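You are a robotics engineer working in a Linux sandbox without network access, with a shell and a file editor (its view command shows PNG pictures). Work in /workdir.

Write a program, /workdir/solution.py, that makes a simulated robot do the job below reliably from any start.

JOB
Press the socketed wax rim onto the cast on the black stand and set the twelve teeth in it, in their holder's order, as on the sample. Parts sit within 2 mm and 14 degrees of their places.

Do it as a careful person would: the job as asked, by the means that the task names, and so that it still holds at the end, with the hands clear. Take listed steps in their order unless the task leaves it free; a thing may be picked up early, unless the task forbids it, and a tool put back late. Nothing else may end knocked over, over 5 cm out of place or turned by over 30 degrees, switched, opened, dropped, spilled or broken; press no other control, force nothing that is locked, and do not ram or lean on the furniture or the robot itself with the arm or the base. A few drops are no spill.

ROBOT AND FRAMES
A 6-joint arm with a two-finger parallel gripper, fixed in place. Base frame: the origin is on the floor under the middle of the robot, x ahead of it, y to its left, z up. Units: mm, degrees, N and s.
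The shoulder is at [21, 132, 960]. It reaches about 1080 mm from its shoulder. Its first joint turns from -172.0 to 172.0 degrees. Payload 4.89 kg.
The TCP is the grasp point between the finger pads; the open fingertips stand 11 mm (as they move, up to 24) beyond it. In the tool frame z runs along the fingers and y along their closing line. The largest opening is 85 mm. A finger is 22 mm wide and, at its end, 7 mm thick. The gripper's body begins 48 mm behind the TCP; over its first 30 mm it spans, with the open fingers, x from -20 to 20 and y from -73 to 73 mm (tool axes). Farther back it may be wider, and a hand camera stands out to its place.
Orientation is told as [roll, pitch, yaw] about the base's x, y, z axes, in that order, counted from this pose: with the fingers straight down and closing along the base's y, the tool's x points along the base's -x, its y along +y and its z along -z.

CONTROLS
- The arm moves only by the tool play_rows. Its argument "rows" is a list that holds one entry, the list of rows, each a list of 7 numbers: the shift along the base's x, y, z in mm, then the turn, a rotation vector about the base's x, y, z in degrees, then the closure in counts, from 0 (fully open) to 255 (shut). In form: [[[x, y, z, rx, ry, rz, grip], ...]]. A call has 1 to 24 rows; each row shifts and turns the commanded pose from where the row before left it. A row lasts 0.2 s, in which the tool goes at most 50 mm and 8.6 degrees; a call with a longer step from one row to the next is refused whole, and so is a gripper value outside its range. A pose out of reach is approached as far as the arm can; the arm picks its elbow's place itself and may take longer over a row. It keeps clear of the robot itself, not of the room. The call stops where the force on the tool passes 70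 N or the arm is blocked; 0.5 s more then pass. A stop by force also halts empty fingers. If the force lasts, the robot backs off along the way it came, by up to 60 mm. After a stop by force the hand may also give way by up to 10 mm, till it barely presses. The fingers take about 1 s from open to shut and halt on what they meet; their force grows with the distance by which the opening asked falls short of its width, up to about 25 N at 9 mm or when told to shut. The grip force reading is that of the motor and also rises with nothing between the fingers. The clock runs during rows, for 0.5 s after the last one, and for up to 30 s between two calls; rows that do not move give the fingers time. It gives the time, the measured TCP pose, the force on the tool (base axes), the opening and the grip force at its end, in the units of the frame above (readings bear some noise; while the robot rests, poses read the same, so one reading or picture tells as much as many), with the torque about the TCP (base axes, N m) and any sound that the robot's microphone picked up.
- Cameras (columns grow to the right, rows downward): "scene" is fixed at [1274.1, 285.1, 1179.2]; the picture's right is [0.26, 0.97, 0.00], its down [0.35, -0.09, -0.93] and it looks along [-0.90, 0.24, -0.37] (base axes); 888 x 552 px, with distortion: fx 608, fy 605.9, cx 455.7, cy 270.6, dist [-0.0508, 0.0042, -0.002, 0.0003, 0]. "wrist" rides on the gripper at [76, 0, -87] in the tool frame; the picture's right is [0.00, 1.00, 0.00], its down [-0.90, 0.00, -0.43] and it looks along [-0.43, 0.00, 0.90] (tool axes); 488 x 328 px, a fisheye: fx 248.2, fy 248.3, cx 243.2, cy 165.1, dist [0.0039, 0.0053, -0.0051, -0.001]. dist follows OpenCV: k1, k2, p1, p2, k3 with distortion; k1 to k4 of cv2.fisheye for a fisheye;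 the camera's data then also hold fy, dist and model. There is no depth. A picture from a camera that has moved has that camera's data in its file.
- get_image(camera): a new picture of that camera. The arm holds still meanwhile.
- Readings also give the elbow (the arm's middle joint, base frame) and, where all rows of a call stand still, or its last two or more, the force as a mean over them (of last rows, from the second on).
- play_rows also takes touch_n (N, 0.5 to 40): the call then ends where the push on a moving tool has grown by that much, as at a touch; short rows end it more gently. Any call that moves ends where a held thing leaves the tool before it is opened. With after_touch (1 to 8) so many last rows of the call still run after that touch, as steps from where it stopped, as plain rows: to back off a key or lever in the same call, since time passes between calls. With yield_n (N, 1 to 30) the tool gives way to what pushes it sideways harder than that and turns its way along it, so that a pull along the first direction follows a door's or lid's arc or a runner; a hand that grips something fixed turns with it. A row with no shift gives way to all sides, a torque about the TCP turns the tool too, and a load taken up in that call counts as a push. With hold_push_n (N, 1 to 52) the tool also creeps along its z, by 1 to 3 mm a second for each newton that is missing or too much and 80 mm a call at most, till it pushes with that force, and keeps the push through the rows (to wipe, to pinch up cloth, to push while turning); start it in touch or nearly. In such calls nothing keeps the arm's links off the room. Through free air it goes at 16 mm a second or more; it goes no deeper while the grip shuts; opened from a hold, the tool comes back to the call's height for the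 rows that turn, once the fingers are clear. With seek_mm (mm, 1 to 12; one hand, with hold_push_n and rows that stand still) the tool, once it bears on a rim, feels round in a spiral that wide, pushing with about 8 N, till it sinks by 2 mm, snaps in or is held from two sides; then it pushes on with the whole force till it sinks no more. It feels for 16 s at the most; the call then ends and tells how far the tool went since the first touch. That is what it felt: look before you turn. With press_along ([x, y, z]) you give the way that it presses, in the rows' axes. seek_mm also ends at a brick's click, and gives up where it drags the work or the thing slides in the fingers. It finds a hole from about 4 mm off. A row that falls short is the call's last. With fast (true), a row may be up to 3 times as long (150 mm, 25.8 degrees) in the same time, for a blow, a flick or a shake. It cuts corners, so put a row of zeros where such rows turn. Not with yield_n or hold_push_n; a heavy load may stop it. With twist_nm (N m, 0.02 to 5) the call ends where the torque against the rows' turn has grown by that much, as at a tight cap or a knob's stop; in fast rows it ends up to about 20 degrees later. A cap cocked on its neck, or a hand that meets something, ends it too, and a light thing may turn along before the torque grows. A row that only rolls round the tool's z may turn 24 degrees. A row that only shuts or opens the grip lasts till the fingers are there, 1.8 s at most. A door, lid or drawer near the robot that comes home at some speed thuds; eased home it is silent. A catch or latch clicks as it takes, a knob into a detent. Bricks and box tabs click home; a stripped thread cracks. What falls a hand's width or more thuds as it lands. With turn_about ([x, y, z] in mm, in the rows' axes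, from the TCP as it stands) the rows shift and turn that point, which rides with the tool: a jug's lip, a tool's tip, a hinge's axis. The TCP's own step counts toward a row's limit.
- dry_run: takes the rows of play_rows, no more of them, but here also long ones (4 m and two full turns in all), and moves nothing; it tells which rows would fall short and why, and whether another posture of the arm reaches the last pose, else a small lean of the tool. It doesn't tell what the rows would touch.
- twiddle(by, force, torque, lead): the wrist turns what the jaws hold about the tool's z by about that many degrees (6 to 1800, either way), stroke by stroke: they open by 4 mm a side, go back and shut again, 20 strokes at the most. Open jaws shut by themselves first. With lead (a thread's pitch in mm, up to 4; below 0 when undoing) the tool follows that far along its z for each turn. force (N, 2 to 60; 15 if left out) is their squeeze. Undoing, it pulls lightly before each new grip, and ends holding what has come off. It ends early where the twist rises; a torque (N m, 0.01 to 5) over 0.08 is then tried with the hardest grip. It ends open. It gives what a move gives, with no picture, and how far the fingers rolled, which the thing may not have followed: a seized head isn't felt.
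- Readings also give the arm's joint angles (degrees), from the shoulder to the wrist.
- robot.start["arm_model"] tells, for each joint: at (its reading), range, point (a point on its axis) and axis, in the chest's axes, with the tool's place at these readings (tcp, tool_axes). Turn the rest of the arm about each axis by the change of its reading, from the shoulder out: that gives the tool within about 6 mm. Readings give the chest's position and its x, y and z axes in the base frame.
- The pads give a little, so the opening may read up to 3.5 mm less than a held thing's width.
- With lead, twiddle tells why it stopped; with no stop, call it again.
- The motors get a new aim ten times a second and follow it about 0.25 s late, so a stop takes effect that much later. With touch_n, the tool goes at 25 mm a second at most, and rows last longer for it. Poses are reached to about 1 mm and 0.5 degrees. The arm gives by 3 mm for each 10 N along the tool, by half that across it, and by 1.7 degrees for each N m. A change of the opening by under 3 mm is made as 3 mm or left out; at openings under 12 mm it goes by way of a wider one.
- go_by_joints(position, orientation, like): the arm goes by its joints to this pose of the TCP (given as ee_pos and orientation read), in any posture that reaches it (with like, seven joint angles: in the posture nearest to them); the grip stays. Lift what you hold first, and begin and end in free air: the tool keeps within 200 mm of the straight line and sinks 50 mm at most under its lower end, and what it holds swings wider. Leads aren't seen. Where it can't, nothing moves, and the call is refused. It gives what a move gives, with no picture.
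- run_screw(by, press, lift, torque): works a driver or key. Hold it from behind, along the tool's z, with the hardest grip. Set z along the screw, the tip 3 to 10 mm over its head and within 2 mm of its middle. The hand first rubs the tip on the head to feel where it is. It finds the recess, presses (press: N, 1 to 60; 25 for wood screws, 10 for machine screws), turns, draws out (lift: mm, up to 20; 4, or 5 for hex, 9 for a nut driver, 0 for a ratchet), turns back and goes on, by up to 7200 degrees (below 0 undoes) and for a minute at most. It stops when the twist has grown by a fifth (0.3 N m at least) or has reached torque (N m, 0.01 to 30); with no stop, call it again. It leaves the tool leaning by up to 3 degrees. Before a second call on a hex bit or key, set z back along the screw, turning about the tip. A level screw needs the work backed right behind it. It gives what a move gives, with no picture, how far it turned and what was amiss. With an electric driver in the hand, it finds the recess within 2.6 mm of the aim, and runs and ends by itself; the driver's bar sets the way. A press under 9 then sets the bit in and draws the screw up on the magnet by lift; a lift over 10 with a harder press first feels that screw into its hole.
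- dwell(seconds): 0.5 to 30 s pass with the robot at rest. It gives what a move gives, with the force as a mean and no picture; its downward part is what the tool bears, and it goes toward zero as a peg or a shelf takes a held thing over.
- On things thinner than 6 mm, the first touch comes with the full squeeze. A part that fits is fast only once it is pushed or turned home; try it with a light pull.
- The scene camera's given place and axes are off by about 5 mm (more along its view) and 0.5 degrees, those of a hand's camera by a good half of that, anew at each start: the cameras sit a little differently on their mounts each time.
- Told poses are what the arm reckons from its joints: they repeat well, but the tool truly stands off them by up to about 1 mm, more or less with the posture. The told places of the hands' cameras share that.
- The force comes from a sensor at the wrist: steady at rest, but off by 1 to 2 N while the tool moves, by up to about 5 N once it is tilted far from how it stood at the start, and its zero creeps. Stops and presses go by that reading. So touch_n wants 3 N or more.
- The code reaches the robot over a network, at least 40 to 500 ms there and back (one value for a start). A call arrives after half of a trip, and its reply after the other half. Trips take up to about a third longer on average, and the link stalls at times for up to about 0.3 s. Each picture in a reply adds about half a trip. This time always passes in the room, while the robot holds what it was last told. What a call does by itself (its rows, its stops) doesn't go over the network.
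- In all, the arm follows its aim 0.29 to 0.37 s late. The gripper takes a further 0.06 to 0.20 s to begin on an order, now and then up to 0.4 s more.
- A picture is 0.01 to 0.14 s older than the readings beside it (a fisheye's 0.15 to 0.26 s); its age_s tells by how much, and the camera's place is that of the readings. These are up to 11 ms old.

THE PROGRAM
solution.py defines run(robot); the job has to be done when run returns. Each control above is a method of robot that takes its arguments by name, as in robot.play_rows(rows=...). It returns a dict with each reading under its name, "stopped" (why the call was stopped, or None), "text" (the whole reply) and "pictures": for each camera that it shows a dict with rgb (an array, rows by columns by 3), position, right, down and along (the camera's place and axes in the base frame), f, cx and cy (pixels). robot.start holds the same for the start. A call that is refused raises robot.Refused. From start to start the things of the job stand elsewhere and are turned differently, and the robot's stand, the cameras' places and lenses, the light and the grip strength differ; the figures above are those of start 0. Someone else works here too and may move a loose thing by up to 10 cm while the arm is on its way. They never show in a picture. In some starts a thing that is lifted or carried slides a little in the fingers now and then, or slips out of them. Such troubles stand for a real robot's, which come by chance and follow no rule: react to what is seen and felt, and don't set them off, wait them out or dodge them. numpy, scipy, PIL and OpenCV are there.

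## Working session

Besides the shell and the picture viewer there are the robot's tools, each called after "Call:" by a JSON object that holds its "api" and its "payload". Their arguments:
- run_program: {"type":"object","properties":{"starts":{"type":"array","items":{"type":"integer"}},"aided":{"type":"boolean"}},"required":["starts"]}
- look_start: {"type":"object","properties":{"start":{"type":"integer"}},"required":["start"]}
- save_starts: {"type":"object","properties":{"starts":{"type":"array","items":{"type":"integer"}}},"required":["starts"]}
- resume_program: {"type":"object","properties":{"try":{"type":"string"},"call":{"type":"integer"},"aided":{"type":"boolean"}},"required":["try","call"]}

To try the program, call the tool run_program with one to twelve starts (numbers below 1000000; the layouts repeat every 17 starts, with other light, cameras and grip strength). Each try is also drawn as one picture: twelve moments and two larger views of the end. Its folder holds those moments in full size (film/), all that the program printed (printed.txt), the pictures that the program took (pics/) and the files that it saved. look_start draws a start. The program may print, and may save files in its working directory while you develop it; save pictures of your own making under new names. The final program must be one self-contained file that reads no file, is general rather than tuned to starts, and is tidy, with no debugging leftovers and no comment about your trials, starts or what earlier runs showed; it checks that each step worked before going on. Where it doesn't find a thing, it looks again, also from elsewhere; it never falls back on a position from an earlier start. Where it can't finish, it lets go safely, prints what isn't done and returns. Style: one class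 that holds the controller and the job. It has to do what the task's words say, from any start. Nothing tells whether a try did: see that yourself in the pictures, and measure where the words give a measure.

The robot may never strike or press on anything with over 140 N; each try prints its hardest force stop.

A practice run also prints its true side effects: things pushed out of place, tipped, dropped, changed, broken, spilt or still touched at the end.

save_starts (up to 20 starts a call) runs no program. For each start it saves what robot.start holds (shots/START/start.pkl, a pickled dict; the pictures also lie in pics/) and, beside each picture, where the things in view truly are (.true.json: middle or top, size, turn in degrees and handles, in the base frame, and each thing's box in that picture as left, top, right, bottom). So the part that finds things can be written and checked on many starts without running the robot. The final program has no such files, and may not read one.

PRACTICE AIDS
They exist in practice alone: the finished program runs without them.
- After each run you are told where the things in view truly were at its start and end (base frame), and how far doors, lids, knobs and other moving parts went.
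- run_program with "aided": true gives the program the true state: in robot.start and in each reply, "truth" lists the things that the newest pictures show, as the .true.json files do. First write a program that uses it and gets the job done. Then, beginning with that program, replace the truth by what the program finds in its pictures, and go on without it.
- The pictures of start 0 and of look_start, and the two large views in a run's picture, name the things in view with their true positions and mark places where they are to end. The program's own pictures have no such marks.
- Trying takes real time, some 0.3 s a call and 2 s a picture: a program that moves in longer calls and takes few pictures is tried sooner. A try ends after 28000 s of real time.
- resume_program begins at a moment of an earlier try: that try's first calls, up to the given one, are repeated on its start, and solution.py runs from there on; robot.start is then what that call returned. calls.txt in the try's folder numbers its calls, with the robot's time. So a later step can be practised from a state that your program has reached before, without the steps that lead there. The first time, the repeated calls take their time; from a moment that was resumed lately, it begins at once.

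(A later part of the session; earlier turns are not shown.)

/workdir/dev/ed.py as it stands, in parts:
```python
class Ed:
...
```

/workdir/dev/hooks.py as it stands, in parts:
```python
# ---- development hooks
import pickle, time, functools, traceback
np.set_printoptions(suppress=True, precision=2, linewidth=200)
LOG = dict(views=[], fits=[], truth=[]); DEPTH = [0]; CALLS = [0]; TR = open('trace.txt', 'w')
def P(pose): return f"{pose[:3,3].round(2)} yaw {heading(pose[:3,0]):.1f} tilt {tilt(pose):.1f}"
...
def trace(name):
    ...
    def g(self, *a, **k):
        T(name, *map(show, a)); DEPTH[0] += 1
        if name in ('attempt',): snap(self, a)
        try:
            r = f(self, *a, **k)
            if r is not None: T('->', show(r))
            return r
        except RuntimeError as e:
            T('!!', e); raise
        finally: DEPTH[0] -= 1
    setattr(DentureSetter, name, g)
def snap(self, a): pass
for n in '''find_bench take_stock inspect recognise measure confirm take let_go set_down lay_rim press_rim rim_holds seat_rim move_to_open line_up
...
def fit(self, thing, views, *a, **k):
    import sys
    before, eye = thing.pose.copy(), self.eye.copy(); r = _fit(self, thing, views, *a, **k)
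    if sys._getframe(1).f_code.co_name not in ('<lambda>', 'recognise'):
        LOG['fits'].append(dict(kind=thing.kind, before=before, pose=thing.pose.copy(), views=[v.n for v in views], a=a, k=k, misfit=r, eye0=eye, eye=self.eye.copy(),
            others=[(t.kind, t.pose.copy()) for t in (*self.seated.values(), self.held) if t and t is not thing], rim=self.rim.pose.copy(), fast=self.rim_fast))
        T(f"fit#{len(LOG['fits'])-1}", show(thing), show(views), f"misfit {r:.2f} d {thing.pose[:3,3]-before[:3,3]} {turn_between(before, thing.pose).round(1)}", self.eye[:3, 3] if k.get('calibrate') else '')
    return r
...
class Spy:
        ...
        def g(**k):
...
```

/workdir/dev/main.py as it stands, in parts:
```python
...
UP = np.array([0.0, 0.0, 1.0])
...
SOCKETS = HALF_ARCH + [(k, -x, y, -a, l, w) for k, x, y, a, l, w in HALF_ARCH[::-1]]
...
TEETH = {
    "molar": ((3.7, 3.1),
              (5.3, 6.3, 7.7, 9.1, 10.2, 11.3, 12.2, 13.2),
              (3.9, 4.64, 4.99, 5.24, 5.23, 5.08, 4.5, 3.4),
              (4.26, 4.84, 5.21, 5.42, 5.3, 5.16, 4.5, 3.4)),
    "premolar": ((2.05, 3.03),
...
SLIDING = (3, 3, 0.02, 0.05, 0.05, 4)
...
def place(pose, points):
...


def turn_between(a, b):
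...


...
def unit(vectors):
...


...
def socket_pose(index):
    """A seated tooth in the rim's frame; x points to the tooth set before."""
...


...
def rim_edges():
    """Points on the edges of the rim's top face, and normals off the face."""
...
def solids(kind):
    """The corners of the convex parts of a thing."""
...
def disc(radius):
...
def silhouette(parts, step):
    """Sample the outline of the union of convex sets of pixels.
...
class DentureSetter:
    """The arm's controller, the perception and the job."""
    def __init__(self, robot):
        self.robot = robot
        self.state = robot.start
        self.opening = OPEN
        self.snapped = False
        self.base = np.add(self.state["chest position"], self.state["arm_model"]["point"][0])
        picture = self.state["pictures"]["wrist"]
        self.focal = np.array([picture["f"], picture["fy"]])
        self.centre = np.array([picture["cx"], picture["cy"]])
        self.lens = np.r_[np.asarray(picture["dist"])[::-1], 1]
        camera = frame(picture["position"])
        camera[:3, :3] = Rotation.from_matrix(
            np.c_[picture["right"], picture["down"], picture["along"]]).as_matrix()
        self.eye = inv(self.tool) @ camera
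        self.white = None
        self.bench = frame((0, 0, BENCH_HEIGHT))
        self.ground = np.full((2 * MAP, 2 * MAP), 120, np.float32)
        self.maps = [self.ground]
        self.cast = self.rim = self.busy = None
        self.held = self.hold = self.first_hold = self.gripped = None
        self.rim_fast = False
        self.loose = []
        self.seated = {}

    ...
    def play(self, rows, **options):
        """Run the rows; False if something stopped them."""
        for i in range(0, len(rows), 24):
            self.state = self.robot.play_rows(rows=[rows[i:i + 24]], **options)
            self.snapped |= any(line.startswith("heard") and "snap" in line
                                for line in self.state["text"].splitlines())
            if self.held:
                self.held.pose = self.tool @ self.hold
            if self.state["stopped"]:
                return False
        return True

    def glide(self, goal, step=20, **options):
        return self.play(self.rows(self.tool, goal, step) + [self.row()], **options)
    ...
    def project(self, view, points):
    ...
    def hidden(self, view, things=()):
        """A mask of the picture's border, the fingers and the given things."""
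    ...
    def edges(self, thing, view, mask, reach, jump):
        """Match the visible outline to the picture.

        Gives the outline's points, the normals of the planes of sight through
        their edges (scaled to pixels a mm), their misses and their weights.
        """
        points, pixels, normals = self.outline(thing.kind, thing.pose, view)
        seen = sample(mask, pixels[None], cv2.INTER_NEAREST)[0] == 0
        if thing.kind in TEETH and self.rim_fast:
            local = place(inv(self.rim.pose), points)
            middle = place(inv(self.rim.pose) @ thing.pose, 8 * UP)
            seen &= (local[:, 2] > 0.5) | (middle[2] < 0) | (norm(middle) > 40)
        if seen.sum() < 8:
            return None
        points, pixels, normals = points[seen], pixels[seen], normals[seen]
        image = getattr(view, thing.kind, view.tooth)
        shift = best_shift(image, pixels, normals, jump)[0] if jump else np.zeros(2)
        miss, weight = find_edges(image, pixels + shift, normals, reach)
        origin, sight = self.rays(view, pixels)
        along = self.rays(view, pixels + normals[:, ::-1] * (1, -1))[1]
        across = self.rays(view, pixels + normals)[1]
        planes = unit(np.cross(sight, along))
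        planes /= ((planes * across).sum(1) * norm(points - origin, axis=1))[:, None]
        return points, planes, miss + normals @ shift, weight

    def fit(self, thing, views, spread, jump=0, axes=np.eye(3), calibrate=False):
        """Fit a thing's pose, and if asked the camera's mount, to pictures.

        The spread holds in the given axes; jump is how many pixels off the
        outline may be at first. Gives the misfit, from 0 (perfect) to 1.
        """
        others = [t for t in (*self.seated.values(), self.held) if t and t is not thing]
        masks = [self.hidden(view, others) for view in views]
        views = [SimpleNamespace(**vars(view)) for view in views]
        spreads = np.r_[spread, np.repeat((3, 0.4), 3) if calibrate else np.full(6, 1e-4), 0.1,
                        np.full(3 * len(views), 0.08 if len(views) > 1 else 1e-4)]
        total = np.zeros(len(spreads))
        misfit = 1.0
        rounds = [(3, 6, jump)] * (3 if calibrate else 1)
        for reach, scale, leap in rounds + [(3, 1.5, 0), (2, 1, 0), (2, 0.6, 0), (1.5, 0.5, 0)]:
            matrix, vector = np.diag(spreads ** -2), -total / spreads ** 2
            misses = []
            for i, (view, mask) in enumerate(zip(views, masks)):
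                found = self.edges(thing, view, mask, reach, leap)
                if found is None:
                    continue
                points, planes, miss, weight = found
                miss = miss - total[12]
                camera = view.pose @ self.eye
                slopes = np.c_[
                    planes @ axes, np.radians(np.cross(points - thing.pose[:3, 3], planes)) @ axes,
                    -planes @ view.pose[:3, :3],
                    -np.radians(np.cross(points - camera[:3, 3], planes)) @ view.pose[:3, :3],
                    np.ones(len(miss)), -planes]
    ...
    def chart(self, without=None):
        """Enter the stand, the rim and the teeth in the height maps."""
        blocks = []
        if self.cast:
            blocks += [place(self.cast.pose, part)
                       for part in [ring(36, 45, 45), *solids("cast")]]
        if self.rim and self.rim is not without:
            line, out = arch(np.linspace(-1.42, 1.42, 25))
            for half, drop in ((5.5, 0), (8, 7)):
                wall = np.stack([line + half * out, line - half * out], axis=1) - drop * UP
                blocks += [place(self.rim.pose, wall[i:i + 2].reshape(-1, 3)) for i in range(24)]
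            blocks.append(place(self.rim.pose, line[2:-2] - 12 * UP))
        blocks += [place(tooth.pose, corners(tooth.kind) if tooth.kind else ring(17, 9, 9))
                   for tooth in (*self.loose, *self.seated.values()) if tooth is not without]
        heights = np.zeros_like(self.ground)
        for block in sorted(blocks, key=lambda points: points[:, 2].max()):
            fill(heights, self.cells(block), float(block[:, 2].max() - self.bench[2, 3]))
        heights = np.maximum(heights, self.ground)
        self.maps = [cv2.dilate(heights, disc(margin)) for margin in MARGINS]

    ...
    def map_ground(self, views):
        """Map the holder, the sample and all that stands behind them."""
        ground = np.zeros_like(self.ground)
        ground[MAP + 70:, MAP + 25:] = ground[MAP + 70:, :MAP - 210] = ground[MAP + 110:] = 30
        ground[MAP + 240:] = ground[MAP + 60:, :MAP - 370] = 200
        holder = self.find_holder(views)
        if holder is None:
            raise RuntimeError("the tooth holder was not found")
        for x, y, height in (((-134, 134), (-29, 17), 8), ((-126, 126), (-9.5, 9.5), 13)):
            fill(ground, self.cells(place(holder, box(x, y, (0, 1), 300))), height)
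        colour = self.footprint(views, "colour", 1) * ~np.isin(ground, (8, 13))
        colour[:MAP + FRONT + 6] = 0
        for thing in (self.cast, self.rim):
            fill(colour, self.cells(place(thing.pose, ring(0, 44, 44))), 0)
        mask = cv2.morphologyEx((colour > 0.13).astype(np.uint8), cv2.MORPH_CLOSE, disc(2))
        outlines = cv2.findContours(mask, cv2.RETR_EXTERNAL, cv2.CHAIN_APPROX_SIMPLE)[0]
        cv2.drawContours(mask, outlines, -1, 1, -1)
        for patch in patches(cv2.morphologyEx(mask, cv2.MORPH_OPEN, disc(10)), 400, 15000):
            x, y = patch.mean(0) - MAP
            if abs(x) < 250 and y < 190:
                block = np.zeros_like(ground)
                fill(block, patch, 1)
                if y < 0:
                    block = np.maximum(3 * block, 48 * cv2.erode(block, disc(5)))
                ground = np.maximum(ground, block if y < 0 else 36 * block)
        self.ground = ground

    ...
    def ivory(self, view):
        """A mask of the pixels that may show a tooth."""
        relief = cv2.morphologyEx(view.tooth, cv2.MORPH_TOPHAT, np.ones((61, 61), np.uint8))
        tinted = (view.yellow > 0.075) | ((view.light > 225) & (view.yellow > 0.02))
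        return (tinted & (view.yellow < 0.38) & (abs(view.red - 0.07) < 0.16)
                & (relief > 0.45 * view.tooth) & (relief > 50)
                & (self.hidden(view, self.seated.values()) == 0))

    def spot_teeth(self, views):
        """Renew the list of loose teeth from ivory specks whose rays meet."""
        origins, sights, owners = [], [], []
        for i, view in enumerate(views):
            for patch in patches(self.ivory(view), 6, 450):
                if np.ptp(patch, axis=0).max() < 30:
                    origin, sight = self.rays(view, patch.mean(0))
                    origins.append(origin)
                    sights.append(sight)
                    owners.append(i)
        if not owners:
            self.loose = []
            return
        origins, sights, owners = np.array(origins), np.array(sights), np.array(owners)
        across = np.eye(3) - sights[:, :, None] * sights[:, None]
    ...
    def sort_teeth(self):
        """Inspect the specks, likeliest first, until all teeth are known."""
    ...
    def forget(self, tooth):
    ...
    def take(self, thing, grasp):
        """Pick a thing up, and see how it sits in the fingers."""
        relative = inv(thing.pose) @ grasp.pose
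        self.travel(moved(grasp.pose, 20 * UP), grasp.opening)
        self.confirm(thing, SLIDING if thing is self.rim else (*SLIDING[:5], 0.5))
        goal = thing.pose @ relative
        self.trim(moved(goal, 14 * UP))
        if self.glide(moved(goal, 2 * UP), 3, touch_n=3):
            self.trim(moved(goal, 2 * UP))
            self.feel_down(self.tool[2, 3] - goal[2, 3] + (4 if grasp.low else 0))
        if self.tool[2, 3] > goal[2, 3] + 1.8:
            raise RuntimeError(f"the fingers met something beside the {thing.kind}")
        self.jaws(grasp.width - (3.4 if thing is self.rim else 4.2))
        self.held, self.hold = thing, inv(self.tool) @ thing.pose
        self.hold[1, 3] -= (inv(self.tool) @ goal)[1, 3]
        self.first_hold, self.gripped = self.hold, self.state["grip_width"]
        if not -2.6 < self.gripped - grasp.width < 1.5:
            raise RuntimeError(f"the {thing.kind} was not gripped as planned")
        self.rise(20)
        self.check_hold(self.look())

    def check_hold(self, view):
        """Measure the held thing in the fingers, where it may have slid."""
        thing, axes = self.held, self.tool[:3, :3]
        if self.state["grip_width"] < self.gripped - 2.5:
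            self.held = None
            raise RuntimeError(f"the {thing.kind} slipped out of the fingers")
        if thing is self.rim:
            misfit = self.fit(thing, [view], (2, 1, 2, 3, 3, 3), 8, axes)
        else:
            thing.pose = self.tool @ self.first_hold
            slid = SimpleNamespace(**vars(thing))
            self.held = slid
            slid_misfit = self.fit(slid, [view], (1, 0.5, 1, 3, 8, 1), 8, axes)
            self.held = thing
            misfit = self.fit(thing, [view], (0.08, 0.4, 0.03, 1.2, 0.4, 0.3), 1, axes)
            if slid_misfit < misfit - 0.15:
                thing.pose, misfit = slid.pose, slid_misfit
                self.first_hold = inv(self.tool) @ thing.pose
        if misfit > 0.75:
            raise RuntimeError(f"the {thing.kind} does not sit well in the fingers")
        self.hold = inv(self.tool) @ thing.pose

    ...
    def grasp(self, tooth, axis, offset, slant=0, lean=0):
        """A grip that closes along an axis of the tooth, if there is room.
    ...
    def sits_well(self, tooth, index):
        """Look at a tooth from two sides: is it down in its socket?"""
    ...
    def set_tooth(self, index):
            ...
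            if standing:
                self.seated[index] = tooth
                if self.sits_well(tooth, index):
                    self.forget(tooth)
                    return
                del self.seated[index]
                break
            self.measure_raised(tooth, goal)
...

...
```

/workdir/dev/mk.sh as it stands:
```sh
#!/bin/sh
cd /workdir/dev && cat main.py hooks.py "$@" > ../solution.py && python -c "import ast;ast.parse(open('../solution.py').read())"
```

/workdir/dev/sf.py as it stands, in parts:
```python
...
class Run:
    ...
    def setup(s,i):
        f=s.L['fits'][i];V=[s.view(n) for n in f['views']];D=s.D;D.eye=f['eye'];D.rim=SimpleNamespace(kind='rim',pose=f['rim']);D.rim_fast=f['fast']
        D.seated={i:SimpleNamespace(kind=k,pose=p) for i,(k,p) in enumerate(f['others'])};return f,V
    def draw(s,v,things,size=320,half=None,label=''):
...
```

View /workdir/v/a.png

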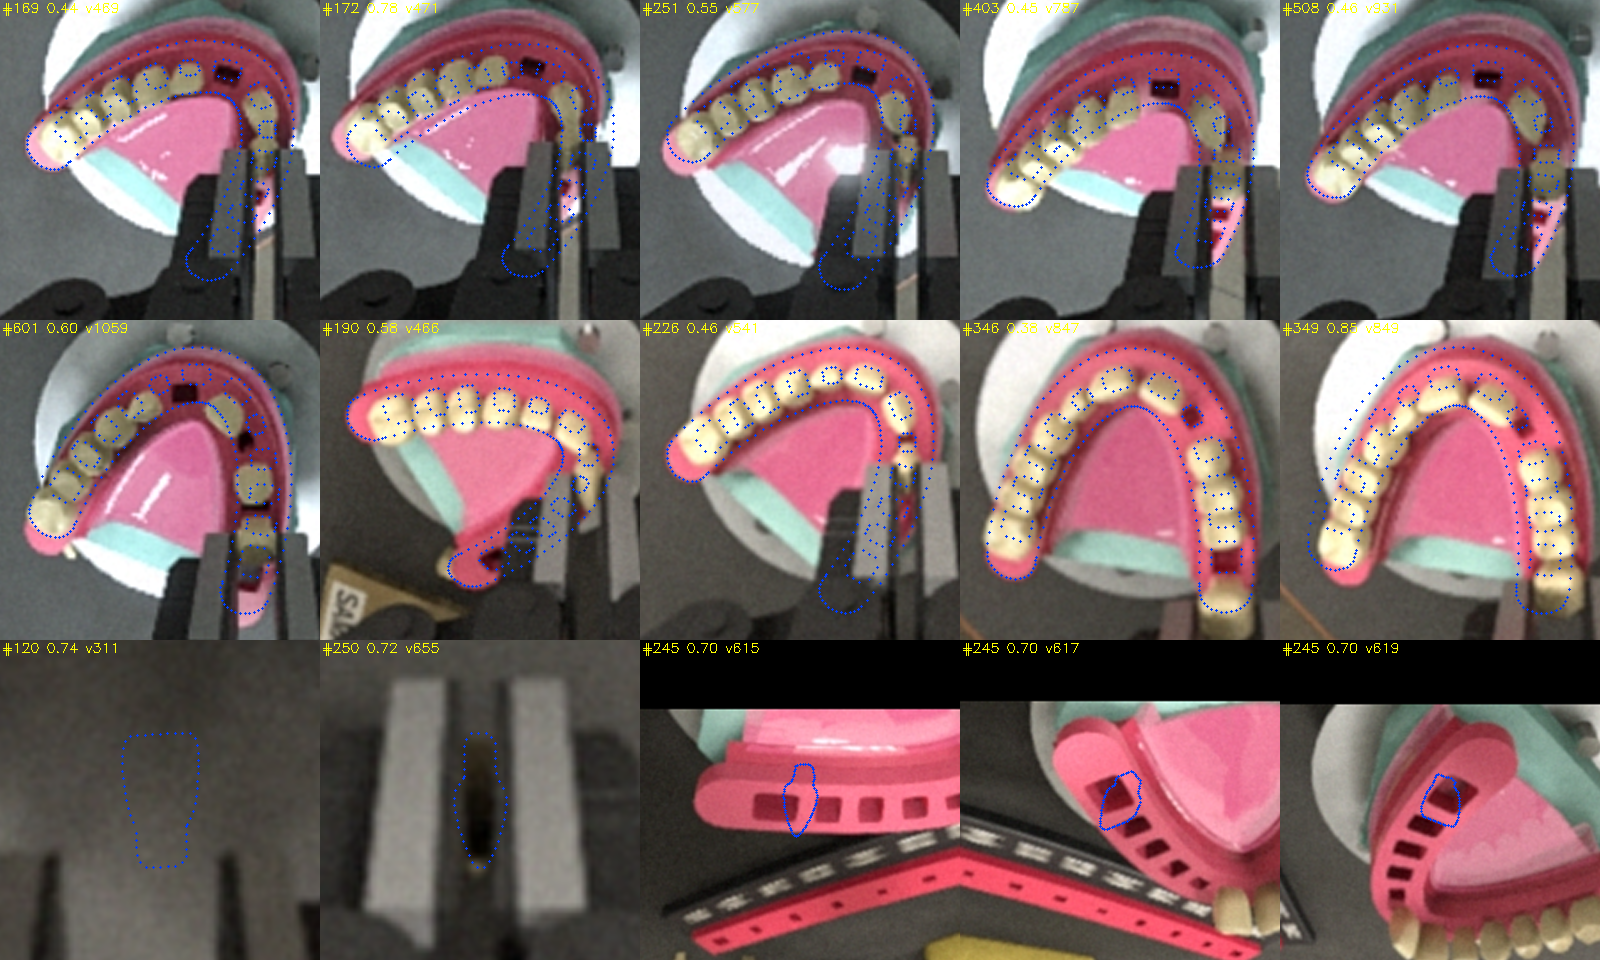

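```bash
cd /workdir/dev && python - <<'E'
from ed import Ed
with Ed() as e:
    e.f('outline','''
    def set_teeth(self, rim):
        """The teeth that are in their sockets, given the rim's pose."""
        return [SimpleNamespace(kind=SOCKETS[index][0], pose=rim.pose @ seat)
                for index, seat in self.seated.items()]

    def outline(self, kind, pose, view):
        """Points of a thing's outline, their pixels and their normals."""
        if kind == "rim":
            points, out = rim_edges()
            pixels = self.project(view, place(pose, points))
            along = self.project(view, place(pose, points + 0.1 * np.cross(out, UP))) - pixels
            return place(pose, points), pixels, unit(along[:, ::-1] * (1, -1))
        if kind == "crowns":
            parts = [place(pose @ seat, solids(SOCKETS[index][0])[1])
                     for index, seat in self.seated.items()]
        else:
            parts = [place(pose, part) for part in solids(kind)]
        a, b, share, normals = silhouette([self.project(view, part) for part in parts],
                                          4 if kind == "cast" else 1.5)
        points = np.vstack(parts)
        points = points[a] * (1 - share) + points[b] * share
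        return points, self.project(view, points), normals
''')
    e.r('''        if thing.kind in TEETH and self.rim_fast:
            local = place(inv(self.rim.pose), points)
            middle = place(inv(self.rim.pose) @ thing.pose, 8 * UP)
            seen &= (local[:, 2] > 0.5) | (middle[2] < 0) | (norm(middle) > 40)
''','''        if thing.kind == "crowns":
            seen &= points[:, 2] > thing.pose[2, 3] + 2
        elif thing.kind in TEETH and self.rim_fast and self.middle(thing)[2] > self.rim.pose[2, 3]:
            seen &= points[:, 2] > self.rim.pose[2, 3] + 0.8
''')
    e.r('''    def fit(self, thing, views, spread''','''    def matches(self, thing, view, reach, jump):
        """The edges of a thing; the rim is also known by the teeth in it."""
        held = [self.held] if self.held and self.held is not thing else []
        teeth = self.set_teeth(thing if thing.kind == "rim" else self.rim)
        parts = [(thing, held + teeth)]
        if thing.kind == "rim" and teeth:
            parts.append((SimpleNamespace(kind="crowns", pose=thing.pose), held))
            parts = [parts[len(teeth) > 3]] if jump else parts
        found = [self.edges(part, view, self.hidden(view, others), reach, jump)
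                 for part, others in parts]
        return [np.concatenate(column) for column in zip(*filter(None, found))]

    def fit(self, thing, views, spread''')
    e.r('''        others = [t for t in (*self.seated.values(), self.held) if t and t is not thing]
        masks = [self.hidden(view, others) for view in views]
''','')
    e.r('''            for i, (view, mask) in enumerate(zip(views, masks)):
                found = self.edges(thing, view, mask, reach, leap)
                if found is None:
''','''            for i, view in enumerate(views):
                found = self.matches(thing, view, reach, leap)
                if not found:
''')
    e.r("(*self.loose, *self.seated.values()) if tooth is not without","self.loose + self.set_teeth(self.rim) if tooth is not without")
    e.r("self.hidden(view, self.seated.values())","self.hidden(view, self.set_teeth(self.rim))")
    e.r('''            if self.held:
                self.held.pose = self.tool @ self.hold
''','''            if self.held:
                thing = self.held
                thing.pose = self.tool @ self.hold
                if self.state["grip_width"] < self.opening + 1:
                    self.held = None
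                    raise RuntimeError(f"the {thing.kind} slipped out of the fingers")
''')
    e.r('''        if self.state["grip_width"] < self.gripped - 2.5:
            self.held = None
            raise RuntimeError(f"the {thing.kind} slipped out of the fingers")
''','')
    e.r("self.held = self.hold = self.first_hold = self.gripped = None","self.held = self.hold = self.first_hold = None")
    e.r('''        self.first_hold, self.gripped = self.hold, self.state["grip_width"]
        if not -2.6 < self.gripped - grasp.width < 1.5:
''','''        self.first_hold = self.hold
        if not -1.3 < self.state["grip_width"] - grasp.width < 1.5:
''')
    e.r("block = np.maximum(3 * block, 48 * cv2.erode(block, disc(5)))","block = 3 * block + 33 * cv2.erode(block, disc(5)) + 12 * cv2.erode(block, disc(11))")
    e.r('''                self.seated[index] = tooth
                if self.sits_well(tooth, index):
                    self.forget(tooth)
                    return
                del self.seated[index]
''','''                if self.sits_well(tooth, index):
                    self.seated[index] = inv(self.rim.pose) @ tooth.pose
                    self.forget(tooth)
                    return
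''')
s=open('hooks.py').read()
s=s.replace("others=[(t.kind, t.pose.copy()) for t in (*self.seated.values(), self.held) if t and t is not thing]","seated=dict(self.seated), held=copy.deepcopy(self.held) if self.held is not thing else None")
s=s.replace("import pickle,","import copy, pickle,").replace("truth=[])","truth=[], snaps=[])").replace("if name in ('attempt',): snap(self, a)","if name in ('choose', 'move_to_open', 'take', 'take_stock'): snap(self, (name, *a))")
s=s.replace("def snap(self, a): pass","def snap(self, a): LOG['snaps'].append(copy.deepcopy((CALLS[0], a, {k: v for k, v in vars(self).items() if k not in ('robot', 'maps', 'ground', 'state')}, {k: v for k, v in self.state.items() if k not in ('pictures', 'truth')})))")
open('hooks.py','w').write(s)
s=open('sf.py').read()
s=s.replace("""        D.seated={i:SimpleNamespace(kind=k,pose=p) for i,(k,p) in enumerate(f['others'])};return f,V""","""        if 'others' in f:
            D.seated={};D.held=None
            for k,p in f['others']:
                ok=[g for g in s.L['fits'][:i] if np.allclose(g['pose'],p) and len(g['views'])==2]
                if not ok: D.held=SimpleNamespace(kind=k,pose=p);continue
                q=inv(ok[0]['rim'])@p;D.seated[int(np.argmin([norm(q[:2,3]-socket_pose(j)[:2,3]) for j in range(12)]))]=q
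        else: D.seated,D.held=f['seated'],f['held']
        return f,V
    def snap(s,i):
        import copy
        n,a,d,st=copy.deepcopy(s.L['snaps'][i]);vars(s.D).update(d);s.D.state=st;return n,a""")
open('sf.py','w').write(s)
E
cat > t4.py <<'E'
from sf import *
for r in ('016_start1','016_start0'):
    R=Run(r);F=R.L['fits'];ref=[f for f in F if f['k'].get('calibrate')][1]['pose'];last=-1
    for i,f in enumerate(F):
        if f['kind']=='rim' and f['fast'] and f['views'][0]-last>12:
            f,V=R.setup(i);D=R.D;last=f['views'][0]
            if len(D.seated)<4: continue
            o=[]
            for j in (0,6):
                D.rim.pose=ref.copy();m=D.fit(D.rim,V,SLIDING,j);o+=[(D.rim.pose-ref)[:2,3],turn_between(ref,D.rim.pose)[2].round(1),round(m,2),'|']
            if i%3==0 or norm(o[0])>.7 or norm(o[4])>.7: print(i,len(V),len(D.seated),*o)
E
python t4.py
cat > stop1.py <<'E'
def set_tooth(self, index):
    if index == 0: self.sort_teeth(); snap(self, ('end',))
DentureSetter.set_tooth = set_tooth
E
./mk.sh stop1.py
```

```text
87 1 4 [-0.1   0.53] -0.2 0.19 | [-0.1   0.54] -0.2 0.2 |
102 3 5 [-0.01  0.04] -0.2 0.21 | [-0.01  0.04] -0.2 0.21 |
255 3 6 [0.03 0.1 ] -0.3 0.25 | [0.03 0.1 ] -0.3 0.25 |
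261 1 6 [-0.21 -0.08] -0.2 0.19 | [-0.21 -0.08] -0.3 0.19 |
288 3 6 [0.01 0.12] -0.2 0.27 | [0.01 0.12] -0.2 0.27 |
615 3 7 [-0.    0.09] -0.2 0.33 | [-0.    0.09] -0.2 0.34 |
621 1 7 [ 0.24 -0.09] -0.3 0.39 | [ 0.25 -0.1 ] -0.3 0.4 |
639 1 7 [0.45 0.17] -0.3 0.4 | [0.46 0.16] -0.3 0.4 |
654 3 8 [ 0.15 -0.01] -0.1 0.34 | [ 0.15 -0.01] -0.1 0.34 |
660 1 8 [ 0.48 -0.18] -0.2 0.37 | [ 0.47 -0.18] -0.2 0.37 |
714 3 8 [-0.06  0.05] -0.1 0.38 | [-0.05  0.05] -0.1 0.38 |
720 1 8 [-0.06 -0.06] 0.3 0.23 | [-0.06 -0.06] 0.3 0.24 |
738 3 8 [-0.07  0.1 ] -0.1 0.37 | [-0.06  0.1 ] -0.1 0.37 |
744 1 8 [ 0.3  -0.24] -0.3 0.41 | [ 0.29 -0.22] -0.3 0.41 |
108 1 4 [-0.2  -0.06] -0.2 0.26 | [-0.21 -0.06] -0.2 0.25 |
159 2 5 [-0.01  0.18] -0.0 0.25 | [-0.01  0.19] -0.1 0.26 |
300 1 8 [0.12 0.33] -0.2 0.3 | [0.13 0.33] -0.2 0.3 |
```

Call:
{"api": "run_program", "payload": {"starts": [0,1,2,3,4,5,6,7,8], "aided": true}}

```text
start 0: the program ran to its end; ended at 369 s after 154 calls; force stops 0; side effects: none; picture: runs/017_start0/film.png
truly, at the start (base frame, mm): cast stand middle [643.0, 477.0, 809.0], turned -180.0 degrees; large cheek tooth middle [670.0, 571.0, 795.0], turned 156.0 degrees; small cheek tooth middle [519.0, 483.0, 787.0], turned -21.0 degrees; small cheek tooth middle [840.0, 414.0, 787.0], turned -148.0 degrees; pointed tooth middle [847.0, 454.0, 788.0], turned -178.0 degrees; narrow front tooth middle [717.0, 536.0, 795.0], turned -163.0 degrees; wide front tooth middle [627.0, 668.0, 783.0], turned 137.0 degrees; wide front tooth middle [593.0, 651.0, 783.0], turned 97.0 degrees; narrow front tooth middle [835.0, 383.0, 787.0], turned 121.0 degrees; pointed tooth middle [506.0, 508.0, 788.0], turned 2.0 degrees; small cheek tooth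 middle [699.0, 416.0, 787.0], turned 128.0 degrees; small cheek tooth middle [752.0, 491.0, 795.0], turned 172.0 degrees; large cheek tooth middle [844.0, 494.0, 787.0], turned -87.0 degrees; socketed wax rim middle [543.0, 550.0, 788.0], turned -37.0 degrees; sample denture middle [746.0, 364.0, 803.0], turned -49.0 degrees
truly, at the end (base frame, mm): cast stand middle [643.0, 477.0, 809.0], turned -180.0 degrees; large cheek tooth middle [670.0, 571.0, 795.0], turned 156.0 degrees; small cheek tooth middle [519.0, 483.0, 787.0], turned -21.0 degrees; small cheek tooth middle [840.0, 414.0, 787.0], turned -148.0 degrees; pointed tooth middle [847.0, 454.0, 788.0], turned -178.0 degrees; narrow front tooth middle [717.0, 536.0, 795.0], turned -163.0 degrees; wide front tooth middle [627.0, 668.0, 783.0], turned 137.0 degrees; wide front tooth middle [593.0, 651.0, 783.0], turned 97.0 degrees; narrow front tooth middle [835.0, 383.0, 787.0], turned 121.0 degrees; pointed tooth middle [506.0, 508.0, 788.0], turned 2.0 degrees; small cheek tooth middle [699.0, 416.0, 787.0], turned 128.0 degrees; small cheek tooth middle [752.0, 491.0, 795.0], turned 172.0 degrees; large cheek tooth middle [844.0, 494.0, 787.0], turned -87.0 degrees; socketed wax rim middle [643.0, 479.0, 838.0], turned 180.0 degrees; tooth holder middle [721.0, 552.0, 786.0], turned -45.0 degrees; sample denture middle [746.0, 364.0, 803.0], turned -49.0 degrees
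truly, parts that move: kitchen scale tare button slides from 0 (shut) to 2 (open) mm: -0 at the start, -0 to -0 on the way, -0 at the end
Not done: tooth 16, tooth 15, tooth 14, tooth 13, tooth 12, tooth 11, tooth 21, tooth 22, tooth 23, tooth 24, tooth 25, tooth 26
calls 154 clock 368.6 cpu 11

start 1: the program ran to its end; ended at 327 s after 156 calls; force stops 0; side effects: none; picture: runs/017_start1/film.png
truly, at the start (base frame, mm): cast stand middle [536.0, 386.0, 809.0], turned 53.0 degrees; large cheek tooth middle [556.0, 544.0, 795.0], turned 2.0 degrees; small cheek tooth middle [539.0, 485.0, 787.0], turned -60.0 degrees; small cheek tooth middle [377.0, 514.0, 787.0], turned 16.0 degrees; pointed tooth middle [403.0, 548.0, 788.0], turned -131.0 degrees; wide front tooth middle [708.0, 367.0, 783.0], turned -104.0 degrees; wide front tooth middle [440.0, 640.0, 788.0], turned -118.0 degrees; pointed tooth middle [439.0, 429.0, 788.0], turned 147.0 degrees; small cheek tooth middle [533.0, 520.0, 787.0], turned 137.0 degrees; small cheek tooth middle [563.0, 463.0, 787.0], turned 119.0 degrees; large cheek tooth middle [752.0, 408.0, 787.0], turned 26.0 degrees; socketed wax rim middle [466.0, 507.0, 788.0], turned 128.0 degrees; tall snuffing thimble middle [559.0, 686.0, 797.0], turned -45.0 degrees; hot rim plate middle [533.0, 768.0, 789.0], turned -42.0 degrees; tooth holder middle [615.0, 516.0, 786.0], turned -45.0 degrees
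truly, at the end (base frame, mm): cast stand middle [536.0, 386.0, 809.0], turned 53.0 degrees; large cheek tooth middle [556.0, 544.0, 795.0], turned 2.0 degrees; small cheek tooth middle [539.0, 485.0, 787.0], turned -60.0 degrees; small cheek tooth middle [377.0, 514.0, 787.0], turned 16.0 degrees; pointed tooth middle [403.0, 548.0, 788.0], turned -131.0 degrees; narrow front tooth middle [500.0, 438.0, 783.0], turned 75.0 degrees; wide front tooth middle [708.0, 367.0, 783.0], turned -104.0 degrees; wide front tooth middle [440.0, 640.0, 788.0], turned -118.0 degrees; pointed tooth middle [439.0, 429.0, 788.0], turned 147.0 degrees; small cheek tooth middle [533.0, 520.0, 787.0], turned 137.0 degrees; small cheek tooth middle [563.0, 463.0, 787.0], turned 119.0 degrees; large cheek tooth middle [752.0, 408.0, 787.0], turned 26.0 degrees; socketed wax rim middle [538.0, 385.0, 838.0], turned 54.0 degrees; tooth holder middle [615.0, 516.0, 786.0], turned -45.0 degrees; sample denture middle [640.0, 329.0, 803.0], turned -49.0 degrees; sponge middle [675.0, 605.0, 796.0]
truly, parts that move: kitchen scale tare button slides from 0 (shut) to 2 (open) mm: -0 at the start, -0 to -0 on the way, -0 at the end
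Not done: tooth 16, tooth 15, tooth 14, tooth 13, tooth 12, tooth 11, tooth 21, tooth 22, tooth 23, tooth 24, tooth 25, tooth 26
calls 156 clock 327.1 cpu 11

start 2: the program ran to its end; ended at 447 s after 240 calls; force stops 0; side effects: none; picture: runs/017_start2/film.png
truly, at the start (base frame, mm): cast stand middle [626.0, 423.0, 809.0], turned -148.0 degrees; large cheek tooth middle [746.0, 387.0, 787.0], turned 8.0 degrees; small cheek tooth middle [632.0, 560.0, 787.0], turned -170.0 degrees; small cheek tooth middle [784.0, 309.0, 787.0], turned -76.0 degrees; pointed tooth middle [945.0, 298.0, 788.0], turned 124.0 degrees; narrow front tooth middle [580.0, 367.0, 783.0], turned 69.0 degrees; wide front tooth middle [719.0, 303.0, 788.0], turned 130.0 degrees; wide front tooth middle [664.0, 345.0, 788.0], turned 165.0 degrees; narrow front tooth middle [766.0, 360.0, 787.0], turned 97.0 degrees; pointed tooth middle [688.0, 299.0, 788.0], turned 41.0 degrees; small cheek tooth middle [666.0, 556.0, 787.0], turned -110.0 degrees; small cheek tooth middle [733.0, 257.0, 787.0], turned -150.0 degrees; large cheek tooth middle [698.0, 365.0, 787.0], turned 10.0 degrees; socketed wax rim middle [558.0, 544.0, 788.0], turned 127.0 degrees
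truly, at the end (base frame, mm): cast stand middle [626.0, 423.0, 809.0], turned -148.0 degrees; large cheek tooth middle [746.0, 387.0, 787.0], turned 8.0 degrees; small cheek tooth middle [632.0, 560.0, 787.0], turned -170.0 degrees; small cheek tooth middle [784.0, 309.0, 787.0], turned -76.0 degrees; pointed tooth middle [945.0, 298.0, 788.0], turned 124.0 degrees; narrow front tooth middle [580.0, 367.0, 783.0], turned 69.0 degrees; wide front tooth middle [719.0, 303.0, 788.0], turned 130.0 degrees; wide front tooth middle [664.0, 345.0, 788.0], turned 165.0 degrees; narrow front tooth middle [766.0, 360.0, 787.0], turned 97.0 degrees; pointed tooth middle [688.0, 299.0, 788.0], turned 41.0 degrees; small cheek tooth middle [666.0, 556.0, 787.0], turned -110.0 degrees; small cheek tooth middle [733.0, 257.0, 787.0], turned -150.0 degrees; large cheek tooth middle [698.0, 365.0, 787.0], turned 10.0 degrees; socketed wax rim middle [625.0, 425.0, 838.0], turned -148.0 degrees; tooth holder middle [792.0, 410.0, 786.0], turned -45.0 degrees; sample denture middle [817.0, 223.0, 803.0], turned -49.0 degrees
truly, parts that move: kitchen scale tare button slides from 0 (shut) to 2 (open) mm: -0 at the start, -0 to -0 on the way, -0 at the end
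Trouble: there is no free place to look from.
Trouble: there is no free place to look from.
Not done: tooth 16, tooth 15, tooth 14, tooth 13, tooth 12, tooth 11, tooth 21, tooth 22, tooth 23, tooth 24, tooth 25, tooth 26
calls 240 clock 447.2 cpu 17

start 3: the program ran to its end; ended at 381 s after 159 calls; force stops 0; side effects: none; picture: runs/017_start3/film.png
truly, at the start (base frame, mm): cast stand middle [610.0, 437.0, 809.0], turned -82.0 degrees; large cheek tooth middle [576.0, 567.0, 787.0], turned -173.0 degrees; small cheek tooth middle [726.0, 400.0, 787.0], turned 86.0 degrees; small cheek tooth middle [660.0, 345.0, 787.0], turned -98.0 degrees; pointed tooth middle [569.0, 622.0, 788.0], turned -120.0 degrees; narrow front tooth middle [523.0, 473.0, 783.0], turned -68.0 degrees; wide front tooth middle [893.0, 358.0, 788.0], turned -95.0 degrees; wide front tooth middle [835.0, 319.0, 788.0], turned -60.0 degrees; narrow front tooth middle [692.0, 354.0, 787.0], turned 139.0 degrees; pointed tooth middle [554.0, 509.0, 788.0], turned 114.0 degrees; small cheek tooth middle [837.0, 433.0, 787.0], turned -26.0 degrees; small cheek tooth middle [578.0, 348.0, 787.0], turned -53.0 degrees; large cheek tooth middle [613.0, 626.0, 787.0], turned -39.0 degrees; socketed wax rim middle [494.0, 555.0, 788.0], turned -81.0 degrees
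truly, at the end (base frame, mm): cast stand middle [610.0, 437.0, 809.0], turned -82.0 degrees; large cheek tooth middle [576.0, 567.0, 787.0], turned -173.0 degrees; small cheek tooth middle [726.0, 400.0, 787.0], turned 86.0 degrees; small cheek tooth middle [660.0, 345.0, 787.0], turned -98.0 degrees; pointed tooth middle [569.0, 622.0, 788.0], turned -120.0 degrees; narrow front tooth middle [523.0, 473.0, 783.0], turned -68.0 degrees; wide front tooth middle [893.0, 358.0, 788.0], turned -95.0 degrees; wide front tooth middle [835.0, 319.0, 788.0], turned -60.0 degrees; narrow front tooth middle [692.0, 354.0, 787.0], turned 139.0 degrees; pointed tooth middle [554.0, 509.0, 788.0], turned 114.0 degrees; small cheek tooth middle [837.0, 433.0, 787.0], turned -26.0 degrees; small cheek tooth middle [578.0, 348.0, 787.0], turned -53.0 degrees; large cheek tooth middle [613.0, 626.0, 787.0], turned -39.0 degrees; socketed wax rim middle [607.0, 437.0, 838.0], turned -82.0 degrees; tooth holder middle [721.0, 481.0, 786.0], turned -45.0 degrees; sample denture middle [746.0, 293.0, 803.0], turned -49.0 degrees
truly, parts that move: kitchen scale tare button slides from 0 (shut) to 2 (open) mm: -0 at the start, -0 to -0 on the way, -0 at the end
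Not done: tooth 16, tooth 15, tooth 14, tooth 13, tooth 12, tooth 11, tooth 21, tooth 22, tooth 23, tooth 24, tooth 25, tooth 26
calls 159 clock 381.1 cpu 11

start 4: the program ran to its end; ended at 332 s after 153 calls; force stops 0; side effects: none; picture: runs/017_start4/film.png
truly, at the start (base frame, mm): cast stand middle [599.0, 506.0, 809.0], turned -47.0 degrees; large cheek tooth middle [508.0, 539.0, 787.0], turned 144.0 degrees; small cheek tooth middle [503.0, 643.0, 787.0], turned 40.0 degrees; small cheek tooth middle [540.0, 680.0, 787.0], turned 71.0 degrees; pointed tooth middle [788.0, 456.0, 788.0], turned 69.0 degrees; wide front tooth middle [502.0, 571.0, 788.0], turned -19.0 degrees; wide front tooth middle [543.0, 573.0, 788.0], turned 89.0 degrees; pointed tooth middle [455.0, 603.0, 788.0], turned 145.0 degrees; small cheek tooth middle [792.0, 548.0, 787.0], turned 60.0 degrees; small cheek tooth middle [608.0, 626.0, 783.0], turned 123.0 degrees; large cheek tooth middle [806.0, 436.0, 787.0], turned 66.0 degrees; socketed wax rim middle [408.0, 644.0, 788.0], turned -49.0 degrees
truly, at the end (base frame, mm): cast stand middle [599.0, 506.0, 809.0], turned -47.0 degrees; large cheek tooth middle [508.0, 539.0, 787.0], turned 144.0 degrees; small cheek tooth middle [503.0, 643.0, 787.0], turned 40.0 degrees; small cheek tooth middle [540.0, 680.0, 787.0], turned 71.0 degrees; pointed tooth middle [788.0, 456.0, 788.0], turned 69.0 degrees; narrow front tooth middle [642.0, 547.0, 783.0], turned -20.0 degrees; wide front tooth middle [502.0, 571.0, 788.0], turned -19.0 degrees; wide front tooth middle [543.0, 573.0, 788.0], turned 89.0 degrees; pointed tooth middle [455.0, 603.0, 788.0], turned 145.0 degrees; small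 cheek tooth middle [608.0, 626.0, 783.0], turned 123.0 degrees; large cheek tooth middle [806.0, 436.0, 787.0], turned 66.0 degrees; socketed wax rim middle [597.0, 504.0, 838.0], turned -47.0 degrees; tooth holder middle [693.0, 584.0, 786.0], turned -44.0 degrees; sample denture middle [710.0, 400.0, 803.0], turned -49.0 degrees; sponge middle [746.0, 676.0, 796.0]; tall snuffing thimble middle [629.0, 757.0, 797.0], turned -45.0 degrees
truly, parts that move: curing box door turns from 0 (shut) to 115 (open) degrees: 0 at the start, 0 to 0 on the way, 0 at the end; start button slides from 0 (shut) to 3 (open) mm: -0 at the start, -0 to -0 on the way, -0 at the end; top drawer slides from 0 (shut) to 320 (open) mm: 0 at the start, 0 to 0 on the way, 0 at the end; kitchen scale tare button slides from 0 (shut) to 2 (open) mm: -0 at the start, -0 to -0 on the way, -0 at the end; lathe switch turns from 0 (shut) to 44 (open) degrees: -0 at the start, -0 to -0 on the way, -0 at the end
Not done: tooth 16, tooth 15, tooth 14, tooth 13, tooth 12, tooth 11, tooth 21, tooth 22, tooth 23, tooth 24, tooth 25, tooth 26
calls 153 clock 331.7 cpu 11

start 5: the program ran to its end; ended at 642 s after 296 calls; force stops 0; side effects: none; picture: runs/017_start5/film.png
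truly, at the start (base frame, mm): cast stand middle [551.0, 478.0, 809.0], turned 165.0 degrees; socketed wax rim middle [519.0, 697.0, 788.0], turned 54.0 degrees
truly, at the end (base frame, mm): cast stand middle [551.0, 478.0, 809.0], turned 165.0 degrees; large cheek tooth middle [711.0, 472.0, 787.0], turned -134.0 degrees; small cheek tooth middle [856.0, 402.0, 787.0], turned 3.0 degrees; small cheek tooth middle [633.0, 576.0, 787.0], turned 132.0 degrees; pointed tooth middle [570.0, 582.0, 788.0], turned -77.0 degrees; narrow front tooth middle [601.0, 726.0, 783.0], turned -50.0 degrees; wide front tooth middle [457.0, 636.0, 788.0], turned 56.0 degrees; small cheek tooth middle [583.0, 619.0, 787.0], turned 92.0 degrees; large cheek tooth middle [890.0, 443.0, 787.0], turned -35.0 degrees; socketed wax rim middle [552.0, 481.0, 838.0], turned 164.0 degrees; tooth holder middle [721.0, 552.0, 786.0], turned -45.0 degrees; sample denture middle [734.0, 350.0, 803.0], turned -47.0 degrees; sponge middle [781.0, 640.0, 796.0]; tall snuffing thimble middle [665.0, 721.0, 797.0], turned -45.0 degrees; kitchen scale tare button middle [943.0, 477.0, 799.0], slid to -0.0 (shut 0.0, open 2.0); kitchen scale middle [965.0, 576.0, 789.0], turned -45.0 degrees
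truly, parts that move: curing box door turns from 0 (shut) to 115 (open) degrees: 0 at the start, 0 to 0 on the way, 0 at the end; top drawer slides from 0 (shut) to 320 (open) mm: 0 at the start, 0 to 0 on the way, 0 at the end; tooth box lid turns from 0 (shut) to 170 (open) degrees: -0 at the start, -0 to -0 on the way, -0 at the end; tooth box lid turns from 0 (shut) to 170 (open) degrees: -0 at the start, -0 to -0 on the way, -0 at the end; kitchen scale tare button slides from 0 (shut) to 2 (open) mm: -0 at the start, -0 to -0 on the way, -0 at the end; tooth box lid turns from 0 (shut) to 170 (open) degrees: -0 at the start, -0 to -0 on the way, -0 at the end; start button slides from 0 (shut) to 3 (open) mm: -0 at the start, -0 to -0 on the way, -0 at the end; middle drawer slides from 0 (shut) to 320 (open) mm: 0 at the start, 0 to 0 on the way, 0 at the end
Trouble: the cast was not found.
Trouble: the wax rim was not found.
Trouble: the wax rim was not found.
Trouble: the arm did not get to its goal.
Trouble: there is no free place to look from.
Trouble: the rim could not be measured.
Trouble: the tooth holder was not found.
Not done: tooth 16, tooth 15, tooth 14, tooth 13, tooth 12, tooth 11, tooth 21, tooth 22, tooth 23, tooth 24, tooth 25, tooth 26
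calls 296 clock 641.5 cpu 20

start 6: the program ran to its end; ended at 109 s after 67 calls; force stops 0; side effects: none; picture: runs/017_start6/film.png
truly, at the start (base frame, mm): cast stand middle [702.0, 374.0, 809.0], turned -109.0 degrees; small cheek tooth middle [637.0, 494.0, 787.0], turned -131.0 degrees; small cheek tooth middle [681.0, 634.0, 787.0], turned -153.0 degrees; pointed tooth middle [666.0, 605.0, 788.0], turned 84.0 degrees; wide front tooth middle [709.0, 497.0, 788.0], turned 154.0 degrees; wide front tooth middle [600.0, 597.0, 788.0], turned 141.0 degrees; pointed tooth middle [677.0, 484.0, 788.0], turned -13.0 degrees; small cheek tooth middle [644.0, 561.0, 787.0], turned 44.0 degrees; small cheek tooth middle [653.0, 464.0, 787.0], turned -56.0 degrees; socketed wax rim middle [512.0, 521.0, 788.0], turned 137.0 degrees
truly, at the end (base frame, mm): cast stand middle [702.0, 374.0, 809.0], turned -109.0 degrees; large cheek tooth middle [770.0, 430.0, 787.0], turned -55.0 degrees; small cheek tooth middle [637.0, 494.0, 787.0], turned -131.0 degrees; small cheek tooth middle [681.0, 634.0, 787.0], turned -153.0 degrees; pointed tooth middle [666.0, 605.0, 788.0], turned 84.0 degrees; narrow front tooth middle [810.0, 393.0, 783.0], turned -163.0 degrees; wide front tooth middle [600.0, 597.0, 788.0], turned 141.0 degrees; pointed tooth middle [677.0, 484.0, 788.0], turned -13.0 degrees; small cheek tooth middle [644.0, 561.0, 787.0], turned 44.0 degrees; small cheek tooth middle [653.0, 464.0, 787.0], turned -56.0 degrees; large cheek tooth middle [961.0, 359.0, 787.0], turned 178.0 degrees; socketed wax rim middle [512.0, 521.0, 788.0], turned 137.0 degrees; tooth holder middle [792.0, 481.0, 786.0], turned -45.0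 degrees; sample denture middle [817.0, 293.0, 803.0], turned -49.0 degrees; sponge middle [852.0, 569.0, 796.0]; tall snuffing thimble middle [735.0, 651.0, 797.0], turned -45.0 degrees
truly, parts that move: curing box door turns from 0 (shut) to 115 (open) degrees: 0 at the start, 0 to 0 on the way, 0 at the end; start button slides from 0 (shut) to 3 (open) mm: -0 at the start, -0 to -0 on the way, -0 at the end; top drawer slides from 0 (shut) to 320 (open) mm: 0 at the start, 0 to 0 on the way, 0 at the end; tooth box lid turns from 0 (shut) to 170 (open) degrees: -0 at the start, -0 to -0 on the way, -0 at the end; kitchen scale tare button slides from 0 (shut) to 2 (open) mm: -0 at the start, -0 to -0 on the way, -0 at the end
Trouble: the cast was not found.
Trouble: the cast was not found.
Trouble: the wax rim was not found.
Trouble: the cast was not found.
Not done: the rim, tooth 16, tooth 15, tooth 14, tooth 13, tooth 12, tooth 11, tooth 21, tooth 22, tooth 23, tooth 24, tooth 25, tooth 26
calls 67 clock 108.8 cpu 3

start 7: the program ran to its end; ended at 311 s after 156 calls; force stops 0; side effects: none; picture: runs/017_start7/film.png
truly, at the start (base frame, mm): cast stand middle [707.0, 369.0, 809.0], turned 64.0 degrees; large cheek tooth middle [627.0, 447.0, 787.0], turned -37.0 degrees; wide front tooth middle [553.0, 464.0, 783.0], turned -29.0 degrees; socketed wax rim middle [555.0, 624.0, 788.0], turned 23.0 degrees
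truly, at the end (base frame, mm): cast stand middle [707.0, 369.0, 809.0], turned 64.0 degrees; large cheek tooth middle [627.0, 447.0, 787.0], turned -37.0 degrees; narrow front tooth middle [756.0, 422.0, 783.0], turned -15.0 degrees; wide front tooth middle [553.0, 464.0, 783.0], turned -29.0 degrees; wide front tooth middle [907.0, 311.0, 788.0], turned 137.0 degrees; narrow front tooth middle [596.0, 540.0, 787.0], turned -93.0 degrees; pointed tooth middle [585.0, 454.0, 788.0], turned 48.0 degrees; small cheek tooth middle [668.0, 485.0, 787.0], turned -36.0 degrees; small cheek tooth middle [578.0, 425.0, 787.0], turned -150.0 degrees; large cheek tooth middle [914.0, 347.0, 787.0], turned 23.0 degrees; socketed wax rim middle [710.0, 368.0, 838.0], turned 65.0 degrees; tooth holder middle [792.0, 481.0, 786.0], turned -45.0 degrees; sample denture middle [817.0, 294.0, 803.0], turned -49.0 degrees; sponge middle [852.0, 570.0, 796.0]; tall snuffing thimble middle [735.0, 651.0, 797.0], turned -45.0 degrees; kitchen scale tare button middle [1014.0, 406.0, 799.0], slid to -0.0 (shut 0.0, open 2.0)
truly, parts that move: curing box door turns from 0 (shut) to 115 (open) degrees: 0 at the start, 0 to 0 on the way, 0 at the end; top drawer slides from 0 (shut) to 320 (open) mm: 0 at the start, 0 to 0 on the way, 0 at the end; tooth box lid turns from 0 (shut) to 170 (open) degrees: -0 at the start, -0 to -0 on the way, -0 at the end; kitchen scale tare button slides from 0 (shut) to 2 (open) mm: -0 at the start, -0 to -0 on the way, -0 at the end; tooth box lid turns from 0 (shut) to 170 (open) degrees: -0 at the start, -0 to -0 on the way, -0 at the end; tooth box lid turns from 0 (shut) to 170 (open) degrees: -0 at the start, -0 to -0 on the way, -0 at the end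; tooth box lid turns from 0 (shut) to 170 (open) degrees: -0 at the start, -0 to -0 on the way, -0 at the end; start button slides from 0 (shut) to 3 (open) mm: -0 at the start, -0 to -0 on the way, -0 at the end
Not done: tooth 16, tooth 15, tooth 14, tooth 13, tooth 12, tooth 11, tooth 21, tooth 22, tooth 23, tooth 24, tooth 25, tooth 26
calls 156 clock 311.3 cpu 11

start 8: the program ran to its end; ended at 524 s after 241 calls; force stops 0; side effects: none; picture: runs/017_start8/film.png
truly, at the start (base frame, mm): cast stand middle [578.0, 327.0, 809.0], turned -49.0 degrees; large cheek tooth middle [792.0, 315.0, 787.0], turned -91.0 degrees; small cheek tooth middle [655.0, 305.0, 787.0], turned 115.0 degrees; small cheek tooth middle [552.0, 401.0, 787.0], turned 128.0 degrees; pointed tooth middle [468.0, 368.0, 788.0], turned -135.0 degrees; narrow front tooth middle [476.0, 576.0, 783.0], turned 3.0 degrees; wide front tooth middle [455.0, 392.0, 788.0], turned -72.0 degrees; wide front tooth middle [776.0, 277.0, 788.0], turned 103.0 degrees; narrow front tooth middle [617.0, 388.0, 787.0], turned -108.0 degrees; pointed tooth middle [532.0, 441.0, 788.0], turned -109.0 degrees; small cheek tooth middle [724.0, 333.0, 795.0], turned 142.0 degrees; small cheek tooth middle [733.0, 278.0, 787.0], turned -115.0 degrees; large cheek tooth middle [674.0, 477.0, 785.0], turned 131.0 degrees; socketed wax rim middle [472.0, 472.0, 788.0], turned 180.0 degrees; sample denture middle [675.0, 223.0, 803.0], turned -49.0 degrees
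truly, at the end (base frame, mm): cast stand middle [578.0, 327.0, 809.0], turned -49.0 degrees; large cheek tooth middle [792.0, 315.0, 787.0], turned -91.0 degrees; small cheek tooth middle [655.0, 305.0, 787.0], turned 115.0 degrees; small cheek tooth middle [552.0, 401.0, 787.0], turned 128.0 degrees; pointed tooth middle [468.0, 368.0, 788.0], turned -135.0 degrees; narrow front tooth middle [476.0, 576.0, 783.0], turned 3.0 degrees; wide front tooth middle [455.0, 392.0, 788.0], turned -72.0 degrees; wide front tooth middle [776.0, 277.0, 788.0], turned 103.0 degrees; narrow front tooth middle [617.0, 388.0, 787.0], turned -108.0 degrees; pointed tooth middle [532.0, 441.0, 788.0], turned -109.0 degrees; small cheek tooth middle [724.0, 333.0, 795.0], turned 142.0 degrees; small cheek tooth middle [733.0, 278.0, 787.0], turned -115.0 degrees; large cheek tooth middle [674.0, 477.0, 785.0], turned 131.0 degrees; socketed wax rim middle [576.0, 325.0, 838.0], turned -49.0 degrees; tooth holder middle [657.0, 423.0, 786.0], turned -42.0 degrees; sample denture middle [675.0, 223.0, 803.0], turned -49.0 degrees
truly, parts that move: kitchen scale tare button slides from 0 (shut) to 2 (open) mm: -0 at the start, -0 to -0 on the way, -0 at the end
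Trouble: there is no free place to look from.
Not done: tooth 16, tooth 15, tooth 14, tooth 13, tooth 12, tooth 11, tooth 21, tooth 22, tooth 23, tooth 24, tooth 25, tooth 26
calls 241 clock 523.8 cpu 14
```

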